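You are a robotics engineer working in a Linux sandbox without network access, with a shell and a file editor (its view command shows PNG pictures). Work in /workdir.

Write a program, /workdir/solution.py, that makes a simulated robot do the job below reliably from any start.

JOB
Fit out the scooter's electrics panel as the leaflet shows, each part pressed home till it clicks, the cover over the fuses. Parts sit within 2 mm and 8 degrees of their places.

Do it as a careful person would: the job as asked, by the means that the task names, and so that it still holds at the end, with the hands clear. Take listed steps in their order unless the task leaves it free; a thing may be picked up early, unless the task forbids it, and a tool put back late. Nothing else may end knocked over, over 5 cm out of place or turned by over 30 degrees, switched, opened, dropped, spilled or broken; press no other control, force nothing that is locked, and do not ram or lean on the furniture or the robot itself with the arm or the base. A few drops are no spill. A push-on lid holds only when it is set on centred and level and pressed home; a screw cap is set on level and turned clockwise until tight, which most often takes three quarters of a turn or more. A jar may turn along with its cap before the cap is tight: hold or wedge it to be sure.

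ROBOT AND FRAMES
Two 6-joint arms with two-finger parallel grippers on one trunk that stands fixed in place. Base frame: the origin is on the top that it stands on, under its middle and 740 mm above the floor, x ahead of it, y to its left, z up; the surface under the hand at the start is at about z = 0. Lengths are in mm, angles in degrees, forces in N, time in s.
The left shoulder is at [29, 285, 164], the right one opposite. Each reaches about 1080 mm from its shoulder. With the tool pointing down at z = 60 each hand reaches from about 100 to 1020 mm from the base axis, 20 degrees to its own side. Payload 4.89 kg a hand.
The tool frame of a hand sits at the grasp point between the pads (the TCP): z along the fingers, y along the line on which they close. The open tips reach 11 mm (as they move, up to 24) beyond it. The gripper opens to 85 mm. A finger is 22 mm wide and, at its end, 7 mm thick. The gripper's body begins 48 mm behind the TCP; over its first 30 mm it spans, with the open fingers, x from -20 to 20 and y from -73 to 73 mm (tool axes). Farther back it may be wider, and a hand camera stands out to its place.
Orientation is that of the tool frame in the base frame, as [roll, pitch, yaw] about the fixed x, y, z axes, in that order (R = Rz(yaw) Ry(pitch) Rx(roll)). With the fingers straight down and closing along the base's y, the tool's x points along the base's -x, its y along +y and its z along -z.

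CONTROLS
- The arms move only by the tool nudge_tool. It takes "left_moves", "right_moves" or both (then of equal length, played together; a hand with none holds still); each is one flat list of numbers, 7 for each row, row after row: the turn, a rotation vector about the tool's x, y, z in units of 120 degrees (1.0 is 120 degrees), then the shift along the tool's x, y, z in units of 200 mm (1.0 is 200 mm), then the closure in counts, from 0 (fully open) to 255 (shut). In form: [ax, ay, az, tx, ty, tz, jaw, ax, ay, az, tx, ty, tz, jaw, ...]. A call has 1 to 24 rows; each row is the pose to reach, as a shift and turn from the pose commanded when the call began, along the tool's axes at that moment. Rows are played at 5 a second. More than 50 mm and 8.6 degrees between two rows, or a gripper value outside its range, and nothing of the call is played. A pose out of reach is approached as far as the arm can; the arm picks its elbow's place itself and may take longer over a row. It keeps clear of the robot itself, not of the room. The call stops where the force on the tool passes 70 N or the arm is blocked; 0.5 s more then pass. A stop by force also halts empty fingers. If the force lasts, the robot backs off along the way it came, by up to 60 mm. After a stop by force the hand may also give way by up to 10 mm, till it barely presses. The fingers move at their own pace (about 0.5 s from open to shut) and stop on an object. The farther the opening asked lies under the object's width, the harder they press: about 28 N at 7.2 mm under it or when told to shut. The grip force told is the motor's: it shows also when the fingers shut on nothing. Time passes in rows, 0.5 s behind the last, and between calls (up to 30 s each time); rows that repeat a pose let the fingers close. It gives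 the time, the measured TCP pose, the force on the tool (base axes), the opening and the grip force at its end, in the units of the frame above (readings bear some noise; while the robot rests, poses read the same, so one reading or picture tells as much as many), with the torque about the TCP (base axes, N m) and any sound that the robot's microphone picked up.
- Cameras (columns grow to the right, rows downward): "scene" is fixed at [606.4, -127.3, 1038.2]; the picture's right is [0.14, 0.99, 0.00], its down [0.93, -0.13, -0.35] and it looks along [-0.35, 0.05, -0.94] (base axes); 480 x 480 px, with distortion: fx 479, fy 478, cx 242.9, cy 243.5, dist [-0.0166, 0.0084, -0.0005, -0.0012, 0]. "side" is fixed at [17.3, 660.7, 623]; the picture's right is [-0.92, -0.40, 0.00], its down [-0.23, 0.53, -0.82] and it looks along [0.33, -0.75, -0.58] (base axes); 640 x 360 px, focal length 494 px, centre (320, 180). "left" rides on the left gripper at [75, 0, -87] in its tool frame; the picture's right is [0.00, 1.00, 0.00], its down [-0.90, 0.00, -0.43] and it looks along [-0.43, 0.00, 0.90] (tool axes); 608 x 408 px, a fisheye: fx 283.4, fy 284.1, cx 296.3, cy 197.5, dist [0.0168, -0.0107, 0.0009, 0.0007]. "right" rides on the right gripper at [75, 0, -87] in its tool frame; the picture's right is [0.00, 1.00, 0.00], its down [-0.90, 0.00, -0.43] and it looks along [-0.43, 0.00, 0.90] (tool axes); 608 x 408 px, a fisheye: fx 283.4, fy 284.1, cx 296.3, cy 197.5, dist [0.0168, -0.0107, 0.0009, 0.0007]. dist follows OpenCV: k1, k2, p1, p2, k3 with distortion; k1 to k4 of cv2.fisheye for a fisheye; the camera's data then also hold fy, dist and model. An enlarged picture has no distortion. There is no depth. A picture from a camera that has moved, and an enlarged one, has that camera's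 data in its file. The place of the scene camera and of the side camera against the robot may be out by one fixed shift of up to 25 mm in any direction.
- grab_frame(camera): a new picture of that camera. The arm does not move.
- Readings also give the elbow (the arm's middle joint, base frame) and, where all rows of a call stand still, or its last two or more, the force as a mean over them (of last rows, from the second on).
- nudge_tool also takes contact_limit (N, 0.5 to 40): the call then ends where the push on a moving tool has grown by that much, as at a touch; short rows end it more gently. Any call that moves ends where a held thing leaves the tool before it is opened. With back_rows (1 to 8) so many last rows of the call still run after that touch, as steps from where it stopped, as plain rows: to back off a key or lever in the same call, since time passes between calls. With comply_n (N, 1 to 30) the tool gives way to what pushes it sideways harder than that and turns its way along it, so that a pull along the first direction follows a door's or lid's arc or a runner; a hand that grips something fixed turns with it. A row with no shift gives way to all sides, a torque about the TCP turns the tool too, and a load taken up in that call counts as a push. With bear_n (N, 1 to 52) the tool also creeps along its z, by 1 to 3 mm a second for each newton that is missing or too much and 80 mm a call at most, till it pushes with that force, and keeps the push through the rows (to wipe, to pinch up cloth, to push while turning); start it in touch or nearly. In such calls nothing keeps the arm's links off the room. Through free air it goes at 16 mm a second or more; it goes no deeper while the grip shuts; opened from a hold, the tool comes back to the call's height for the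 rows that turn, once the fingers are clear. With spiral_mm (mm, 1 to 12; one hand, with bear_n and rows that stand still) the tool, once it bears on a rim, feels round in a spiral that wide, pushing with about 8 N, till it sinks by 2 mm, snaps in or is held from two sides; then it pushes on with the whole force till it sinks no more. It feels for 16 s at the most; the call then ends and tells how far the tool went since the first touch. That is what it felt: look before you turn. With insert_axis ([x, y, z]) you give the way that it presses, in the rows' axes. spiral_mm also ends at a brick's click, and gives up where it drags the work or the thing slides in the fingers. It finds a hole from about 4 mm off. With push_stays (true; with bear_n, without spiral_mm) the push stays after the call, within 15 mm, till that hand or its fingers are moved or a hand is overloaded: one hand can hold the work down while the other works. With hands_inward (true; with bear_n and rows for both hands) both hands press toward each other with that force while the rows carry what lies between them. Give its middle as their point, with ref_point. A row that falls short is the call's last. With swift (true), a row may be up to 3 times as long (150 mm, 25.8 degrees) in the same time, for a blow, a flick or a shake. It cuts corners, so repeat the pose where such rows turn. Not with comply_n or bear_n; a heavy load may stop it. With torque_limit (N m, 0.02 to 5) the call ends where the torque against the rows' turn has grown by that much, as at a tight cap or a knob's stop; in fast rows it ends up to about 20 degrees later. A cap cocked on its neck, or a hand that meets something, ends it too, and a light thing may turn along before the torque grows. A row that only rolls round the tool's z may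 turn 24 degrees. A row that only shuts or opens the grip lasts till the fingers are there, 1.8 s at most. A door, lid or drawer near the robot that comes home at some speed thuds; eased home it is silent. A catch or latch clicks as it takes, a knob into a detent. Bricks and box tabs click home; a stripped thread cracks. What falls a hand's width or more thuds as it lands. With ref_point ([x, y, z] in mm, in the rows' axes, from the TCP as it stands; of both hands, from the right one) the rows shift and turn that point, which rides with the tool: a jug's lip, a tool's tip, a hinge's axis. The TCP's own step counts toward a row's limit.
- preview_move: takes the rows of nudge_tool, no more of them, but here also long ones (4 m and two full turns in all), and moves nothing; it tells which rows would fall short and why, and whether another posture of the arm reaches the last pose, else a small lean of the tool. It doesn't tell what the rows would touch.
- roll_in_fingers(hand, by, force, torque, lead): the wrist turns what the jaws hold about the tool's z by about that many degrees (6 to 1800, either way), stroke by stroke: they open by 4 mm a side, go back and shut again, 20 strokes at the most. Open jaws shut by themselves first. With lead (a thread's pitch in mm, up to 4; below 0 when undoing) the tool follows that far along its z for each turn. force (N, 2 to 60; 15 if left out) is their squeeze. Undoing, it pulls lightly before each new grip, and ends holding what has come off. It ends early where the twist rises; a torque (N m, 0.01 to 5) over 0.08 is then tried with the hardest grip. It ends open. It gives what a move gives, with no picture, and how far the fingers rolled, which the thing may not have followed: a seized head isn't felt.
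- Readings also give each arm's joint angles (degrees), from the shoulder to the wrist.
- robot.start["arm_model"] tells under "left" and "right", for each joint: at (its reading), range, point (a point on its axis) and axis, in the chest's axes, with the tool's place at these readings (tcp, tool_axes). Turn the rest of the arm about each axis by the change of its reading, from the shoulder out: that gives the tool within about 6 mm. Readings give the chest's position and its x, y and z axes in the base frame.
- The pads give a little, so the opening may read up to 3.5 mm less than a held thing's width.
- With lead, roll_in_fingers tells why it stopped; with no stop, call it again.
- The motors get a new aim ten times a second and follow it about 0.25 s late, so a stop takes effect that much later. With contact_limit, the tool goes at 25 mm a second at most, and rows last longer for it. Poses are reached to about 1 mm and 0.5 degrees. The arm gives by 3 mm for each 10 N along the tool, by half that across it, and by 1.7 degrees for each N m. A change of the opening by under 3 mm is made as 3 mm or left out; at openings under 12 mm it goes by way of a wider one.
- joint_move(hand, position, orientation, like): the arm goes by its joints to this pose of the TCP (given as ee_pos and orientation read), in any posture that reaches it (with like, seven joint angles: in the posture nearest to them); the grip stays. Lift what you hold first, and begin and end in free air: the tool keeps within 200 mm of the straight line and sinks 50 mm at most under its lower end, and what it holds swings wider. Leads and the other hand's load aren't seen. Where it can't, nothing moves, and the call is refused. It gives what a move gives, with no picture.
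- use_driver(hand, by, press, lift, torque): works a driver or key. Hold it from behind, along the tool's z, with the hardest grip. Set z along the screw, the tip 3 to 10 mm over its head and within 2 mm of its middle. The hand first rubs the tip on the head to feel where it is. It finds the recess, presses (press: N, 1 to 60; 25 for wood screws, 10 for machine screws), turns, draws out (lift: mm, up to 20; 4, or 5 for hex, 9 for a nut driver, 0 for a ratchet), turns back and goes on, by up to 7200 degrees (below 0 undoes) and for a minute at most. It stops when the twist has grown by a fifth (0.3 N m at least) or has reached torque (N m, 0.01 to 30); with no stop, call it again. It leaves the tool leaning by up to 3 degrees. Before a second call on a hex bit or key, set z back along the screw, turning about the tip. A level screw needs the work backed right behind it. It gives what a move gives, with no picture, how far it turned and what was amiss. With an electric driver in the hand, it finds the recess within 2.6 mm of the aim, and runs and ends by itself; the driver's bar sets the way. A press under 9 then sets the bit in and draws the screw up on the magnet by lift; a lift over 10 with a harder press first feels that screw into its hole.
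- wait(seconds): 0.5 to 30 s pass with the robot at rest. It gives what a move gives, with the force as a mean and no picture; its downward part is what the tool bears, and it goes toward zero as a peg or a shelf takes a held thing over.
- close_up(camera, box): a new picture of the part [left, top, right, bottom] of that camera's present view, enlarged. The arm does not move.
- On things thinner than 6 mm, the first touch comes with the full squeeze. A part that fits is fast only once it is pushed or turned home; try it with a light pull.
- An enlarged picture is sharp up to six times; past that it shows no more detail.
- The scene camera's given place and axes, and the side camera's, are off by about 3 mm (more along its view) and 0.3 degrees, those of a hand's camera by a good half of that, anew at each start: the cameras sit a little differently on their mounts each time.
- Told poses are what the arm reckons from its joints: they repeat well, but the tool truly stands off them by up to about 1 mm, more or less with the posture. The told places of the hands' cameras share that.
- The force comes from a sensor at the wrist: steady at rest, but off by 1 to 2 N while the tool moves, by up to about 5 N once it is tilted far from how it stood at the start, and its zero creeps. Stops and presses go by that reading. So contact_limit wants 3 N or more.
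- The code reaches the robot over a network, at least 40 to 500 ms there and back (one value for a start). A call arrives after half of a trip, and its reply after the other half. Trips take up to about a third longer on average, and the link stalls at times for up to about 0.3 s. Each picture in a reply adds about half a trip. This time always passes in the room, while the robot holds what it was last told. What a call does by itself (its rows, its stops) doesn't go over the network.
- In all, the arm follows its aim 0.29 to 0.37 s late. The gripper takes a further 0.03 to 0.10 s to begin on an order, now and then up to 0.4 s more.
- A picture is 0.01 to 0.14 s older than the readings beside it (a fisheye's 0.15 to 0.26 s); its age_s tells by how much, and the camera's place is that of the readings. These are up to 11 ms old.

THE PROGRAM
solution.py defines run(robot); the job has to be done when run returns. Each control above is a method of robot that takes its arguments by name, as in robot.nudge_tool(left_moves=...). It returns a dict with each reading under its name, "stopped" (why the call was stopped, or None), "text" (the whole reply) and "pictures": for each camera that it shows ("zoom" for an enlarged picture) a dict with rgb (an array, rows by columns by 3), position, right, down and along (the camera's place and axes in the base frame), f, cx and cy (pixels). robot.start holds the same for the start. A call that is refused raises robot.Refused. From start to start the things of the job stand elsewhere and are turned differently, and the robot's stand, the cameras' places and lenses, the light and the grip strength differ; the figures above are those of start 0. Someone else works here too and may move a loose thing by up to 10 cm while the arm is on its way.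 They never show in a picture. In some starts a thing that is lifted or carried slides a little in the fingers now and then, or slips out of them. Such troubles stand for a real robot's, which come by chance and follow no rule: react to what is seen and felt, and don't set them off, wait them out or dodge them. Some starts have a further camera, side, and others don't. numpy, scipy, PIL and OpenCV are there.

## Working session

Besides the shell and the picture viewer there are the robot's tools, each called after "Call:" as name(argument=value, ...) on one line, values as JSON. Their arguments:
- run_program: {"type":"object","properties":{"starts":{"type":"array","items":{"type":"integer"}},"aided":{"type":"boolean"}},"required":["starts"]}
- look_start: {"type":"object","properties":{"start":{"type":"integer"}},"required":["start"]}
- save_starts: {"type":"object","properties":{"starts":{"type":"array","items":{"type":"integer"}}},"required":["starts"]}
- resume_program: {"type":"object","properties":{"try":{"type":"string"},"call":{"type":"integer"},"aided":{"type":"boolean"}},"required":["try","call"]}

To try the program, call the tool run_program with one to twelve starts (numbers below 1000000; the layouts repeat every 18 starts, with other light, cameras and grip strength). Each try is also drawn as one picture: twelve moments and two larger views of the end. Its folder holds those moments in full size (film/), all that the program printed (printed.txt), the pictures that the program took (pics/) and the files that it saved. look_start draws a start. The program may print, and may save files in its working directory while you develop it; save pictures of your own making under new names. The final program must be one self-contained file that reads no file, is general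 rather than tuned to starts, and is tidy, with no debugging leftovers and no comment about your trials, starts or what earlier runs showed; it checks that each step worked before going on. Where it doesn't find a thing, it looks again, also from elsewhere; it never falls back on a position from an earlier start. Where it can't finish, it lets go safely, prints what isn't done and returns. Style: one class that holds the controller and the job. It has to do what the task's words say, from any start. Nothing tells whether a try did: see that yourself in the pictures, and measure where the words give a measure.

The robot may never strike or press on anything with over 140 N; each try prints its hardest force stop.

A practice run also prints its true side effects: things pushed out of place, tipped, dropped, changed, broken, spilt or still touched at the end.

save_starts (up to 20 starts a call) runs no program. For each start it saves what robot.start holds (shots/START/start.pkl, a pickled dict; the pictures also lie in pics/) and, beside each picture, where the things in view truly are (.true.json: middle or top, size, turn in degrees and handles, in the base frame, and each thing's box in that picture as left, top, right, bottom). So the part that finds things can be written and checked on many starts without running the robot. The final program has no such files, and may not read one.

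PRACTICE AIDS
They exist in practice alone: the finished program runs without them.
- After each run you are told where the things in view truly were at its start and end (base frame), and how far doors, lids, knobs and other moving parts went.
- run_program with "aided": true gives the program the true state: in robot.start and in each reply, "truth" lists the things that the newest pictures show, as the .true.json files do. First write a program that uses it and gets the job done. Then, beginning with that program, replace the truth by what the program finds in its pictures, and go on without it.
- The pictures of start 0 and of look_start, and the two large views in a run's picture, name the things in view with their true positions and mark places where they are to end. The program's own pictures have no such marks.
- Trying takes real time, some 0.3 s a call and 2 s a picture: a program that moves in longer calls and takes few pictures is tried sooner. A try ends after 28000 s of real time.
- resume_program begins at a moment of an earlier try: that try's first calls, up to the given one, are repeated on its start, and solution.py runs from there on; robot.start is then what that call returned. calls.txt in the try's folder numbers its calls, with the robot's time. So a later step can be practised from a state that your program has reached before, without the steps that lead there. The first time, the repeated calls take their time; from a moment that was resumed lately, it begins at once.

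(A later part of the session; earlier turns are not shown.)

```bash
cd /workdir && ls src; cat src/b_*.py | sed -n 1,330p
```

```text
a_geometry.py
b_camera.py
c_fit.py
d_plan.py
e_grasp.py
f_job.py
g_look.py
h_work.py


# ---------------------------------------------------------------- pictures

MOUNT = pose_of(np.array([[0, 1, 0], [-0.90257, 0, -0.43054], [-0.43054, 0, 0.90257]]).T, CAMERA)


def view_of(picture):
    """A picture with its camera's pose (x right, y down, z ahead) and lens."""
    axes = np.array([picture["right"], picture["down"], picture["along"]], float).T
    return Record(rgb=picture["rgb"], pose=pose_of(Rotation.from_matrix(axes).as_matrix(), picture["position"]),
                  focal=np.array([picture["f"], picture.get("fy", picture["f"])]),
                  centre=np.array([picture["cx"], picture["cy"]]),
                  fisheye=picture["dist"] if picture.get("model") == "fisheye" else None, blinds=[])


def project(view, points):
    """Where points show in a view, in pixel indices."""
    local = (np.asarray(points, float) - view.pose[:3, 3]) @ view.pose[:3, :3]
    if view.fisheye is None:
        plane = local[..., :2] / np.maximum(local[..., 2:], 1e-6)
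    else:
        aside = np.linalg.norm(local[..., :2], axis=-1, keepdims=True) + 1e-9
        angle = np.arctan2(aside, local[..., 2:])
        bent = angle * (1 + sum(k * np.minimum(angle, 1.3) ** (2 * i + 2) for i, k in enumerate(view.fisheye)))
        plane = local[..., :2] / aside * bent
    return plane * view.focal + view.centre - 0.5


def sample(image, pixels):
    """Interpolated values of an image at an array of pixel positions."""
    flat = np.asarray(pixels, np.float32).reshape(-1, 2)
    padded = np.zeros((-(-len(flat) // 512) * 512 or 512, 2), np.float32)
    padded[:len(flat)] = flat
    values = cv2.remap(image, padded.reshape(-1, 512, 2), None, cv2.INTER_LINEAR, borderMode=cv2.BORDER_REPLICATE)
    return values.reshape(len(padded), -1)[:len(flat)].reshape(np.shape(pixels)[:-1] + image.shape[2:])


def in_picture(view, pixels, border=3):
    height, width = view.rgb.shape[:2]
    return ((pixels >= border) & (pixels < [width - border, height - border])).all(axis=-1)
```

View /workdir/runs/035_start540/film.png

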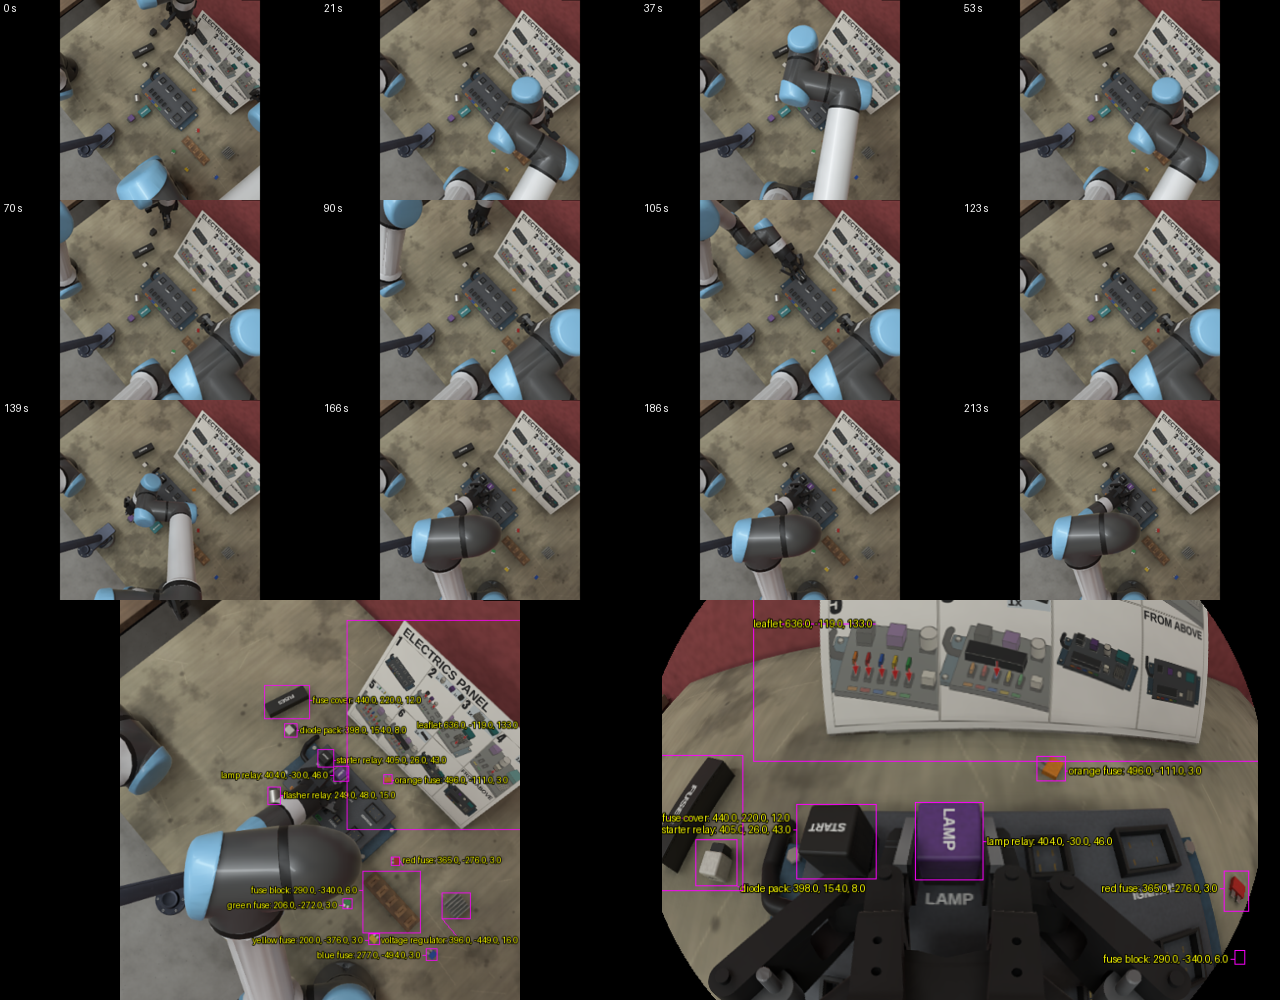

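```bash
cd /workdir && grep -n "^def \|^[A-Z_]* *=\|^# ---" src/a_geometry.py src/d_plan.py src/e_grasp.py | cut -c1-170; cat dev.py
```

```text
src/a_geometry.py:12:# ---------------------------------------------------------------- poses
src/a_geometry.py:15:def shift(x=0.0, y=0.0, z=0.0):
src/a_geometry.py:21:def turn(axis, degrees):
src/a_geometry.py:29:def pose_of(rotation, position=(0, 0, 0)):
src/a_geometry.py:35:def inverse(pose):
src/a_geometry.py:39:def apply(pose, points):
src/a_geometry.py:43:def rotation_vector(pose):
src/a_geometry.py:47:def spin(vector):
src/a_geometry.py:51:def about(point, motion):
src/a_geometry.py:56:def apart(a, b):
src/a_geometry.py:62:def between(a, b, share):
src/a_geometry.py:68:def unit(vectors):
src/a_geometry.py:73:def bearing(vector):
src/a_geometry.py:77:def wrapped(degrees, period=360.0):
src/a_geometry.py:81:# ---------------------------------------------------------------- the things
src/a_geometry.py:83:CORNERS = np.array(list(itertools.product((-1, 1), repeat=3)))
src/a_geometry.py:86:def box(size, bottom=0.0, x=0.0, y=0.0, radius=0.0, colour=None, round=False, hollow=False):
src/a_geometry.py:93:def plugged(body, plug, seat, ways, fins=()):
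src/a_geometry.py:98:def fuse(colour, y):
src/a_geometry.py:104:FIN_PITCH = 8.28
src/a_geometry.py:107:PARTS = {
src/a_geometry.py:123:LETTERING = box((18, 54, 0), 24)
src/a_geometry.py:125:SOCKETS = [box((part.socket[0] + 6.8, part.socket[1] + 6.8, SOCKET_DEPTH), PANEL_TOP, *part.seat, hollow=True)
src/a_geometry.py:127:LABELS = [box((9, 18, 0), PANEL_TOP + 0.2, -66, part.seat[1], colour=part.solids[0].colour)
src/a_geometry.py:129:RIMS = [box(np.where(axis, 3.4, 2 * socket.half), PANEL_TOP, *(socket.centre + side * axis * (socket.half - 1.7))[:2])
src/a_geometry.py:131:PINS = [box((4.1, 1.3, 0), PANEL_TOP + 0.3, *np.add(part.seat, np.multiply(part.socket, quarter)))
src/a_geometry.py:133:PANEL = [box((153, 255, PANEL_TOP), x=2.5, radius=2.6), *SOCKETS, *LABELS, *PINS]
src/a_geometry.py:134:PANEL_FACE = box((153, 255, 0), PANEL_TOP, x=2.5)
src/a_geometry.py:135:PANEL_BULK = [box((153, 255, PANEL_TOP - 10), 10, x=2.5), box((120, 307, 10), x=1), box((80, 42, 24), x=37, y=148)]
src/a_geometry.py:136:BLOCK = [box((44, 160, 4.8), radius=0.5, colour="brown"),
src/a_geometry.py:139:SHEET_LEAN = turn("y", 29.2)
src/a_geometry.py:142:def placed(pose, solids):
src/a_geometry.py:147:def hull_of(part):
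src/a_geometry.py:154:def leaflet_obstacles(pose):
src/a_geometry.py:163:TABLE = [(shift(400, 0, -50), np.array([1000.0, 1000, 50]), 0.2)]
src/a_geometry.py:164:POST = [(shift(0, 0, 10), np.array([0.0, 0, 20]), 50.0), (shift(-15, 0, 87), np.array([90.0, 27, 11]), 0.0),
src/a_geometry.py:168:def bounds(solids, pose=np.eye(4)):
src/a_geometry.py:175:def grown(obstacles, margin):
src/a_geometry.py:179:def widened(obstacles, margin):
src/a_geometry.py:184:def stacked(obstacles):
src/a_geometry.py:189:def ball_gaps(balls, stack):
src/a_geometry.py:196:def box_gaps(pose, solids, stack):
src/a_geometry.py:216:def lattice(solid, spacing):
src/a_geometry.py:223:# ---------------------------------------------------------------- the arms
src/a_geometry.py:225:SIDE = {"left": 1, "right": -1}
src/a_geometry.py:226:DOWN = pose_of(np.diag([-1.0, 1.0, -1.0]))
src/a_geometry.py:227:CAMERA = np.array([75.0, 0.0, -87.0])
src/a_geometry.py:232:def tip_reach(opening):
src/a_geometry.py:237:def finger_solids(opening):
src/a_geometry.py:248:def hand_blinds(tool, opening):
src/a_geometry.py:254:def finger_sweep(width, slack):
src/a_geometry.py:259:def hand_balls(tool, opening):
src/a_geometry.py:269:def arm_frames(arm, joints):
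src/a_geometry.py:280:def arm_joints(arm, tool, spare=5.0):
src/a_geometry.py:305:def arm_balls(arm, joints):
src/a_geometry.py:315:def trunk_obstacles(arm, joints):
src/a_geometry.py:323:def limb_obstacles(arm, joints):
src/a_geometry.py:331:def arm_of(start, hand):
src/d_plan.py:3:# ---------------------------------------------------------------- charts: pictures laid onto the table's plane
src/d_plan.py:7:HUES = {"red": (6, 28, 0.42), "orange": (-50, 22, 0.42), "yellow": (-92, 19, 0.4), "green": (-150, 22, 0.3),
src/d_plan.py:10:SHADES = {"black": (-9, -0.2, 0.9), "white": (0.15, 9, 0.85), "metal": (0.15, 9, 0.55), "grey": (-9, 9, 0.65)}
src/d_plan.py:12:VIVID = 1.25
src/d_plan.py:13:AROUND = unit(list(itertools.product((-1, 0, 1), repeat=3)))
src/d_plan.py:16:def footprint(eye, points, height=0.0):
src/d_plan.py:22:def cells_of(chart, points):
src/d_plan.py:27:def shadow(chart, obstacles, margin=0.0):
src/d_plan.py:40:def chart_of(view, obstacles, middle=(420, 0), half=(420, 800), cell=2.0):
src/d_plan.py:54:def table_tone(chart):
src/d_plan.py:61:def colour_mask(chart, colour, vivid=1.0):
src/d_plan.py:72:def disc(chart, diameter):
src/d_plan.py:76:def blobs(chart, mask, thinnest, least):
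src/d_plan.py:87:def cover_scores(charts, colour, inside, outside, poses):
src/d_plan.py:99:def pose_grid(xs, ys, yaws):
src/d_plan.py:103:def faces(charts, colour, frame, size, poses):
src/d_plan.py:117:def fixture(views, solids, guesses, turns=(0,)):
src/d_plan.py:127:def table_edges(charts):
src/d_plan.py:142:# ---------------------------------------------------------------- recognising the parts
src/d_plan.py:145:def middle_of(part, pose):
src/d_plan.py:149:def stances(part):
src/d_plan.py:161:def levelled(part, pose):
src/d_plan.py:168:def lies_plainly(part, pose):
src/d_plan.py:174:def family_of(name):
src/d_plan.py:181:def agreement(chart, part, pose):
src/d_plan.py:208:def squared(view, part, pose):
src/d_plan.py:229:def lookalikes(part, pose):
src/d_plan.py:235:def rested(view, chart, part, pose):
src/d_plan.py:245:def recognise(view, chart, part, point, radius):
src/d_plan.py:259:def attitudes(part):
src/d_plan.py:267:def stain(view, colour):
src/d_plan.py:273:def silhouette(view, obstacles):
src/d_plan.py:281:def coverage(stains, body, pose):
src/d_plan.py:290:def settled(part, pose, supports):
src/d_plan.py:300:def pinpoint(views, part, point, decoys, supports):
src/e_grasp.py:3:# ---------------------------------------------------------------- ways to grip, to look and to move
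src/e_grasp.py:5:ROW = (44.0, 7.4)
src/e_grasp.py:6:JOINT_WEIGHTS = np.array([1, 1, 1, 0.6, 0.6, 0.4])
src/e_grasp.py:10:TRIES = [(0, 0, 0), (0, 0, 4), (0, 0, -4), (1.4, 0, 0), (-1.4, 0, 0), (0, 1.2, 0), (0, -1.2, 0), (0, 0, 8), (0, 0, -8),
src/e_grasp.py:14:BYPASS = [(x, y, z) for x in (-135, 135) for y in (-215, -90, 0, 50, 100, 215) for z in (62, 95)]
src/e_grasp.py:15:STRAIGHT_DOWN = np.array([[0.0, 0, -1]])
src/e_grasp.py:16:OTHER = {"left": "right", "right": "left"}
src/e_grasp.py:17:PARK = {hand: shift(310, side * 300, 470) @ DOWN for hand, side in SIDE.items()}
src/e_grasp.py:21:def grasps_of(name):
src/e_grasp.py:54:def from_above(tool, width):
src/e_grasp.py:60:def overreach(hand, point):
src/e_grasp.py:65:def ways_of(part):
src/e_grasp.py:70:def seats_of(part):
src/e_grasp.py:74:def camera_pose(eye, yaw, tilt):
src/e_grasp.py:79:STATIONS = [(hand, camera_pose((360, side * y, 420), -90 * side, tilt))
src/e_grasp.py:83:def joint_path(arm, start, end):
src/e_grasp.py:94:def posture_holds(arm, joints):
src/e_grasp.py:100:def stopovers(arm, first, last, poses, strays):
src/e_grasp.py:111:def shortest_way(stops, weights, passable, patience=400):
src/e_grasp.py:128:def grown_way(first, last, free, rounds):
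src/e_grasp.py:150:def straightened(way, passable):
src/e_grasp.py:158:def share_over(points, things, margin):
src/e_grasp.py:165:def free_spots(part, near, room):
src/e_grasp.py:178:def fingertip_poses(part, pose):
src/e_grasp.py:192:def pushing_poses(part, pose, way):
import pickle,glob,time,sys,json
open('/tmp/all.py','w').write(''.join(open(f).read() for f in sorted(glob.glob('/workdir/src/[a-h]_*.py')))); exec(compile(open('/tmp/all.py').read(),'/tmp/all.py','exec'))
from mont import mont
np.set_printoptions(precision=2,suppress=True,linewidth=170)
def shots(path): return pickle.load(open(path+'/shots.pkl','rb'))
def bgr(a): return np.ascontiguousarray(a[...,::-1])
def old_blinds(tool,opening):
    return placed(tool,finger_solids(opening)+[box((40,130,45),-93),box((75,75,60),-150)])
def prep(v):
    if not hasattr(v,'blinds'): v.blinds=hand_blinds(v.tool,v.opening)
    return v
def draw(v,solids,pose,blinds=(),im=None,col=(0,255,0),crop=None,size=300):
    im=bgr(v.rgb).copy() if im is None else im
    e=outline(v,solids,pose,blinds)
    if crop:
        c=project(v,apply(pose,solids[0].centre)); r=crop*scale_at(v,pose[:3,3]); k=size/2/r
        M=np.array([[k,0,size/2-k*c[0]],[0,k,size/2-k*c[1]]]); im=cv2.warpAffine(im,M,(size,size),flags=cv2.INTER_CUBIC); px=e.pixels*k+M[:,2]
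    else: px=e.pixels
    for p,w in zip(px,e.weights): cv2.circle(im,tuple(np.round(p*16).astype(int)),14,col if w>.9 else (255,255,0),-1,cv2.LINE_AA,4)
    return im
RUNS={int(p.split('start')[1]):p for p in glob.glob('/workdir/runs/00[67]_start*')}
def vw(run,n):
    v=pickle.load(open('/workdir/runs/%s/v%03d.pkl'%(run,n),'rb')); v.rgb=cv2.imdecode(v.rgb,1); return v
def gam(im,g=0.6): return np.uint8(255*(im/255.)**g)
def job(run,n):
    J=PanelJob.__new__(PanelJob); vars(J).update(pickle.load(open('/workdir/runs/%s/s%03d.pkl'%(run,n),'rb')))
    J.popped=J.clicked=False
    if not hasattr(J,'leaflet'): J.leaflet=J.tall_things[0][0]@inverse(SHEET_LEAN@shift(5,0,152)); J.tall_things=leaflet_obstacles(J.leaflet)
    return J
```

```bash
cd /workdir && cat src/d_plan.py
```

```text
# ---------------------------------------------------------------- charts: pictures laid onto the table's plane

# Per colour: the direction in which it lies from the table's in the plane of redness and blueness, the tolerance of
# that direction, and the least distance.
HUES = {"red": (6, 28, 0.42), "orange": (-50, 22, 0.42), "yellow": (-92, 19, 0.4), "green": (-150, 22, 0.3),
        "teal": (168, 18, 0.3), "blue": (122, 24, 0.42), "purple": (68, 24, 0.36), "brown": (-28, 42, 0.1)}
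# Per neutral colour: the range of its brighter patches against the table, and the share of it that doesn't mirror it.
SHADES = {"black": (-9, -0.2, 0.9), "white": (0.15, 9, 0.85), "metal": (0.15, 9, 0.55), "grey": (-9, 9, 0.65)}
# On the panel and the fuse block a part's colour has to be this much stronger, since they are tinted themselves.
VIVID = 1.25
AROUND = unit(list(itertools.product((-1, 0, 1), repeat=3)))


def footprint(eye, points, height=0.0):
    """Where the rays from the eye through points reach a height."""
    points = np.asarray(points, float)
    return eye + (points - eye) * (eye[2] - height) / np.maximum(eye[2] - points[..., 2:], 10)


def cells_of(chart, points):
    """The (column, row) of the cells that points hide from the chart's camera."""
    return (footprint(chart.eye, points) - chart.points[0, 0])[..., 1::-1] / chart.cell


def shadow(chart, obstacles, margin=0.0):
    """The cells that obstacles, grown by `margin`, hide from the chart's camera."""
    mask = np.zeros(chart.points.shape[:2], np.uint8)
    for pose, half, radius in obstacles:
        core = apply(pose, lattice(Record(half=half, centre=0), 60))
        points = (core[:, None] + AROUND * (radius + margin)).reshape(-1, 3)
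        points = points[points[:, 2] < chart.eye[2] - 12]
        points[:, 2] = np.maximum(points[:, 2], 0)
        if len(points):
            cv2.fillConvexPoly(mask, cv2.convexHull(cells_of(chart, points).round().astype(np.int32)), 1)
    return mask > 0


def chart_of(view, obstacles, middle=(420, 0), half=(420, 800), cell=2.0):
    """Lays a view onto a piece of the table's plane: which cells it shows past the obstacles, and their tones."""
    spans = [np.arange(middle[k] - half[k], middle[k] + half[k], cell) for k in range(2)]
    points = np.stack(np.meshgrid(*spans, [0], indexing="ij"), -1)[:, :, 0]
    chart = Record(eye=view.pose[:3, 3], cell=cell, points=points)
    pixels, rays = project(view, points), unit(points - chart.eye)
    covered = shadow(chart, [*view.blinds, *obstacles], 3)
    chart.seen = in_picture(view, pixels) & (rays @ view.pose[:3, 2] > 0.5) & ~covered
    chart.steep = rays[..., 2] < -0.45
    smooth = blurred(view.rgb, max(0.8, 0.4 * cell * scale_at(view, [*middle[:2], 0])))
    chart.tones = tones_of(sample(smooth, pixels) + 4)
    return chart


def table_tone(chart):
    """The tone of the bare table, which is the yellowest of the large surfaces."""
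    tones = chart.tones[chart.seen & chart.steep]
    low, high = np.percentile(tones[:, 2], (5, 40))
    return np.median(tones[(tones[:, 2] >= low) & (tones[:, 2] <= high)], axis=0)


def colour_mask(chart, colour, vivid=1.0):
    """The cells of a colour. "table" is the bare table; black, white and all between count as one."""
    _, red, blue = (chart.tones - chart.table).transpose(2, 0, 1)
    if colour == "table":
        return chart.seen & (np.abs(red - 0.04) < 0.16) & (np.abs(blue) < 0.11)
    if colour in HUES:
        hue, width, least = HUES[colour]
        return chart.seen & (abs(wrapped(bearing([red, blue]) - hue)) < width) & (np.hypot(red, blue) > vivid * least)
    return chart.seen & (np.abs(red) < 0.2) & (blue < 0.36) & (blue - 0.4 * np.maximum(red, 0) > 0.085)


def disc(chart, diameter):
    return cv2.getStructuringElement(cv2.MORPH_ELLIPSE, (int(diameter / chart.cell) | 1,) * 2)


def blobs(chart, mask, thinnest, least):
    """(middle, radius) of each patch that is `thinnest` across and `least` square millimetres large, largest first."""
    patches = cv2.morphologyEx(mask.astype(np.uint8), cv2.MORPH_CLOSE, np.ones((3, 3)))
    patches = cv2.morphologyEx(patches, cv2.MORPH_OPEN, disc(chart, thinnest))
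    contours = cv2.findContours(patches, cv2.RETR_EXTERNAL, cv2.CHAIN_APPROX_NONE)[0]
    circles = [cv2.minEnclosingCircle(contour) for contour in sorted(contours, key=cv2.contourArea, reverse=True)
               if (cv2.contourArea(contour) + len(contour) / 2) * chart.cell ** 2 >= least]
    return [(chart.points[0, 0] + chart.cell * np.array([row, column, 0]), chart.cell * radius)
            for (column, row), radius in circles]


def cover_scores(charts, colour, inside, outside, poses):
    """For each pose, how well the points `inside` have a colour in the charts and those `outside` have not."""
    points = np.vstack([inside, outside])
    signs = np.concatenate([np.full(len(inside), 1 / len(inside)), np.full(len(outside), -1 / len(outside))])
    moved = (points @ poses[:, :3, :3].transpose(0, 2, 1) + poses[:, None, :3, 3]).astype(np.float32)
    scores = np.zeros(len(poses))
    for chart in charts:
        votes = blurred((2 * colour_mask(chart, colour) - 1) * chart.seen, 2.5)
        scores += sample(np.pad(votes[1:-1, 1:-1], 1), cells_of(chart, moved)) @ signs
    return scores


def pose_grid(xs, ys, yaws):
    return np.array([shift(x, y) @ heading for heading in [turn("z", yaw) for yaw in yaws] for x in xs for y in ys])


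def faces(charts, colour, frame, size, poses):
    """Yields the likely poses of a thing with a face of one colour, of `size` and in the x-y plane of `frame`."""
    corners = np.array([(x, y, 0) for x in np.linspace(-1, 1, 5) for y in np.linspace(-1, 1, 7)
                        if max(abs(x), abs(y)) == 1])
    half = np.array([*size, 0]) / 2
    inside, outside = apply(frame, corners * (half - 8)), apply(frame, corners * (half + 14))
    scores, steps = cover_scores(charts, colour, inside, outside, poses), np.arange(-12, 13, 3.0)
    for _ in range(6):
        pose = poses[scores.argmax()]
        near = pose @ pose_grid(steps, steps, range(-8, 9))
        yield near[cover_scores(charts, colour, inside, outside, near).argmax()]
        scores[np.linalg.norm(poses[:, :3, 3] - pose[:3, 3], axis=1) < 45] = -np.inf


def fixture(views, solids, guesses, turns=(0,)):
    """The best fit of a large thing that stands near one of the guesses."""
    found = [fit([view], solids, pose, [8, 8, 0, 0, 0, 4], reach=4) for guess in guesses for view in views
             for pose in sweep([view], solids, [about(guess[:3, 3], turn("z", whole + fine)) @ guess for whole in turns
                                              for fine in range(-6, 7, 3)], 20, 2)[:2]]
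    for result in found:
        result.score *= min(1.0, result.share / 0.7)
    return max(found, key=lambda result: result.score, default=Record(pose=None, score=0.0))


def table_edges(charts):
    """How far the bare table reaches ahead, to the left and to the right."""
    bare = sum(colour_mask(chart, "table").astype(float) for chart in charts)
    seen = sum(chart.seen.astype(float) for chart in charts)
    x, y = charts[0].points[..., 0], charts[0].points[..., 1]
    edges = []
    for along, band in ((x, np.abs(y) < 480), (y, np.abs(x - 370) < 180), (-y, np.abs(x - 370) < 180)):
        steps = np.maximum((along[band] - 400) // 6, 0).astype(int)
        shown, plain = np.bincount(steps, seen[band]), np.bincount(steps, bare[band])
        good, bad = (shown > 40) & (plain > 0.5 * shown), (shown > 40) & (plain < 0.4 * shown)
        end = np.flatnonzero(bad[2:] & bad[1:-1] & bad[:-2]).min(initial=len(bad))
        edges.append(403.0 + 6 * np.flatnonzero(good[:end]).max(initial=0))
    return edges


# ---------------------------------------------------------------- recognising the parts


def middle_of(part, pose):
    return apply(pose, part.solids[0].centre)


def stances(part):
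    """The ways in which a part can rest over the origin, with the period of each in yaw and how tall it stands."""
    ways = [(np.eye(4), 360 / part.ways), (turn("x", 180), 360 / part.ways), (turn("x", 90), 360)]
    found = []
    for tipped, period in ways + [(turn("y", 90), 360)] * (part.ways == 2):
        low, high = bounds(part.solids, tipped)
        x, y, _ = middle_of(part, tipped)
        tallness = (high - low)[2] / (high - low)[:2].min()
        found.append(Record(pose=shift(-x, -y, -low[2]) @ tipped, period=period, tallness=tallness))
    return found


def levelled(part, pose):
    """The frame in which a part is gripped: for a can on its side, the one with its y axis up."""
    if part.solids[0].round and abs(pose[2, 2]) < 0.5:
        return pose @ turn("z", bearing(pose[2]) - 90)
    return pose


def lies_plainly(part, pose):
    """Tells whether a part rests on the table in one of its stances."""
    frame = levelled(part, pose)
    return bounds(hull_of(part), frame)[0][2] < 1 and np.abs(frame[2, :3]).max() > 0.999


def family_of(name):
    """The parts that share a part's colour; black, white and all between count as one."""
    def tint(part):
        return part.solids[0].colour in HUES and part.solids[0].colour
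    return [other for other, part in PARTS.items() if tint(part) == tint(PARTS[name])]


def agreement(chart, part, pose):
    """Up to 1: how well the part's colour fills its outline and the bare table surrounds it."""
    body, plug, whole = (np.uint8(shadow(chart, [(pose @ place, half, 0) for place, half, _ in cores(solids)]))
                         for solids in (part.solids[:1], part.solids[1:2], part.solids))
    eye, bare = apply(inverse(pose), chart.eye), colour_mask(chart, "table")
    if eye[2] > SOCKET_DEPTH:
        plug[body > 0] = 0
    else:
        body[plug > 0] = 0
    inside, plug = ((cv2.erode(mask, disc(chart, 2.5)) > 0) & chart.seen for mask in (body, plug))
    ring = (cv2.dilate(whole, disc(chart, 9)) > cv2.dilate(whole, disc(chart, 3))) & chart.seen & ~chart.known
    if not inside.any():
        return 0.0
    colour, light = part.solids[0].colour, chart.tones[..., 0] - chart.table[0]
    (darkest, lightest, plain), shade = SHADES.get(colour, (-9, 9, 1)), np.percentile(light[inside], 75)
    score = (min(colour_mask(chart, colour)[inside].mean() / plain, 1.0)
             - min(max(darkest - shade, shade - lightest, 0), 0.5) - 1.5 * (ring & ~bare).sum() / (ring.sum() + 30))
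    if part.kind == "unit":
        score -= 0.5 * (plug & (light > -1) & (bare | (light > 0))).sum() / (plug.sum() + 15)
    if part.kind == "cover":
        letters = inside & (cv2.morphologyEx(light, cv2.MORPH_TOPHAT, disc(chart, 4.5)) > 0.4)
        place = inside & shadow(chart, placed(pose, [LETTERING])) & (eye[2] > 2 * LETTERING.centre[2])
        score += (0.3 * ((letters & place).sum() - (letters & ~place).sum()) / (letters.sum() + 20)
                  - 0.3 * max(place.sum() - 15 * (letters & place).sum(), 0) / (place.sum() + 40))
    return score


def squared(view, part, pose):
    """Turns a can about its axis so that it is square with its plug, or with the word on its top, as they show."""
    body = part.solids[0]
    if not body.round:
        return pose
    blinds = [(pose @ place, half, -1.0) for place, half, _ in cores([body])]
    plug = max((fit([view], part.solids[1:], pose @ turn("z", roll), [0.4, 0.4, 0.4, 0, 0, 2.5], pose, blinds, reach=1)
                for roll in range(-45, 45, 5)), key=lambda found: found.score)
    if plug.score > 0.65 and plug.share > 0.25:
        return pose @ turn("z", bearing((inverse(pose) @ plug.pose)[:2, 0]))
    top, span = body.centre + [0, 0, body.half[2]], np.arange(-13, 13, 0.25)
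    spots = np.array([(x, y, 0) for x in span for y in span if np.hypot(x, y) < 12.8])
    light = sample(tones(view), project(view, apply(pose, top + spots)))[:, 0]
    ink = spots[light < np.median(light) - max(0.2, 0.5 * (np.median(light) - np.percentile(light, 4)))]
    if unit(apply(inverse(pose), view.pose[:3, 3]) - top)[2] < 0.45 or len(ink) < 0.03 * len(spots):
        return pose
    angles = np.arange(0, 180, 0.5)
    heights = [np.ptp(np.percentile(ink @ turn("z", angle)[:3, 1], (2, 98))) for angle in angles]
    return pose @ turn("z", wrapped(angles[np.argmin(heights)], 90)) if min(heights) < 0.45 * max(heights) else pose


def lookalikes(part, pose):
    """A pose, and for a part with fins those that are one fin off."""
    finned = len(part.solids) > 3 and abs(pose[2, 1]) < 0.5
    return [pose @ shift(y=FIN_PITCH * fins) for fins in ((0, -1, 1) if finned else (0,))]


def rested(view, chart, part, pose):
    """Fits a resting part; the score also counts the colours."""
    roll = 30 if part.solids[0].round and abs(pose[2, 2]) < 0.5 else 0
    found = [fit([view], part.solids, start, [5, 5, 0, roll, 0, 10], turn("z", bearing(pose[:3, 2])), reach=2)
             for start in lookalikes(part, pose)]
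    for result in found:
        result.edges, result.score = result.score, (result.score + agreement(chart, part, result.pose)) / 2
    return max(found, key=lambda result: result.score + result.edges)


def recognise(view, chart, part, point, radius):
    """The likeliest pose of a part that rests on the table within `radius` of the ray through `point`."""
    found = []
    for stance in stances(part):
        x, y, _ = footprint(chart.eye, point, middle_of(part, stance.pose)[2])
        rolls = (0, 30, 60) if part.solids[0].round and stance.period == 360 else (0,)
        poses = [shift(x, y) @ turn("z", yaw) @ stance.pose @ turn("z", roll) for roll in rolls
                 for yaw in np.arange(0, stance.period, min(9, 200 / part.solids[0].half.max()))]
        for pose in sweep([view], part.solids, poses, radius, max(1.3, radius / 12))[:3 + len(rolls)]:
            found.append(rested(view, chart, part, pose))
            found[-1].score -= 0.03 * max(0, stance.tallness - 1.5) + 0.04 * (pose[2, 2] < -0.5)
    return max(found, key=lambda result: result.score, default=Record(pose=None, score=0.0))


def attitudes(part):
    """Poses that cover all the ways in which a part may lie or lean, with its middle at the origin."""
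    ups = [up for up in itertools.product(range(-2, 3), repeat=3)
           if max(map(abs, up)) == 2 and 0 <= bearing(up) < 360 / part.ways - 1]
    leans = [pose_of(Rotation.align_vectors([0, 0, 1], up)[0].as_matrix()) for up in ups]
    return [turn("z", yaw) @ lean @ shift(*-part.solids[0].centre) for lean in leans for yaw in range(0, 360, 15)]


def stain(view, colour):
    """A view that shows nothing but where a colour is."""
    mask = colour_mask(Record(tones=tones_of(blurred(view.rgb, 1.5) + 4), table=view.table, seen=True), colour, VIVID)
    return Record(**{**vars(view), "tones": blurred(mask, 1)[..., None] * np.float32([1, 0, 0])})


def silhouette(view, obstacles):
    """A picture that is 1 where boxes show in a view and 0 elsewhere."""
    mask = np.zeros(view.rgb.shape[:2], np.uint8)
    for pose, half, _ in obstacles:
        cv2.fillConvexPoly(mask, cv2.convexHull(np.int32(project(view, apply(pose, CORNERS * (half + 0.5))))), 1)
    return mask


def coverage(stains, body, pose):
    """Up to 1: how well the colour fills what is to be seen of a body, and how little of it is left over."""
    points, filled, inside, total = apply(pose, lattice(Record(half=body.half - 1, centre=body.centre), 2)), [], 0, 1e-9
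    for view in stains:
        filled += [*sample(view.tones, project(view, points))[~hidden(points, view.pose[:3, 3], view.blinds, 1.5), 0]]
        inside, total = inside + (view.spare * silhouette(view, placed(pose, [body]))).sum(), total + view.spare.sum()
    return np.sum(filled) / (len(filled) + 1) * inside / total


def settled(part, pose, supports):
    """Lets a part sink or rise onto what bears it. One that is nearly level is taken as level."""
    up = max(levelled(part, pose)[:3, :3].T, key=lambda axis: abs(axis[2]))
    if abs(up[2]) > 0.99:
        pose = about(middle_of(part, pose), spin(np.degrees(np.cross(up * np.sign(up[2]), [0, 0, 1])))) @ pose
    heights, frame = np.arange(-5, 5, 0.25), levelled(part, pose)
    free = [box_gaps(shift(z=height) @ frame, part.solids, supports).min() > -0.2 for height in heights]
    return (shift(z=heights[np.argmax(free)]) @ pose, abs(heights[np.argmax(free)])) if any(free) else (pose, 5.0)


def pinpoint(views, part, point, decoys, supports):
    """The pose of a part that lies in any way near a point, from views that are taken from several sides.

    The things `decoys` have the part's colour too.
    """
    body = part.solids[0]
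    size, stains = body.half.max(), [stain(view, body.colour) for view in views if body.colour in HUES]

    def polished(pose, reach):
        result = fit(views, part.solids, pose, [4, 4, 4, 12, 12, 12], reach=reach)
        result.pose, fall = settled(part, result.pose, supports)
        result.edges = result.score
        result.score = (result.edges + coverage(stains, body, result.pose)) / 2 if stains else result.edges
        result.score -= 0.04 * max(fall - 1.5, 0) + max(0.6 - result.share, 0) * (not stains)
        return result

    if stains:
        spots, votes = point + resting_places(body, point, 36, 2, supports), 0
        for view in stains:
            view.spare = view.tones[..., 0] * (1 - silhouette(view, decoys))
            votes += sample(blurred(view.spare, 0.7 * body.half.mean() * scale_at(view, point)), project(view, spots))
        poses = [shift(*spots[votes.argmax()]) @ attitude for attitude in attitudes(part)]
        poses = [fit(stains, [body], pose, [4, 4, 4, 12, 12, 12], reach=2 + size / 10).pose
                 for pose in sweep(stains, [body], poses, 0.6 * size, size / 6, supports)[:24]]
    else:
        poses = [shift(*point[:2], max(point[2], 25)) @ attitude for attitude in attitudes(part)]
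        poses = (sweep(views, part.solids, poses, min(42, 1.8 * size), min(7, 2.3 + size / 6), supports)[:24]
                 + sweep(views, part.solids, poses, 12, 3, supports)[:16])
    found, radius = [polished(pose, 2 + size / 10) for pose in poses], min(12, size / 2)
    for _ in range(2):
        for result in sorted(found, key=lambda result: -result.score)[:4]:
            poses = [about(middle_of(part, result.pose), spin(7 * way)) @ result.pose for way in AROUND]
            found += [polished(pose, 2 + size / 20)
                      for pose in sweep(views, part.solids, poses, radius, radius / 4.8, supports)[:3]]
    return max(found, key=lambda result: result.score)
```

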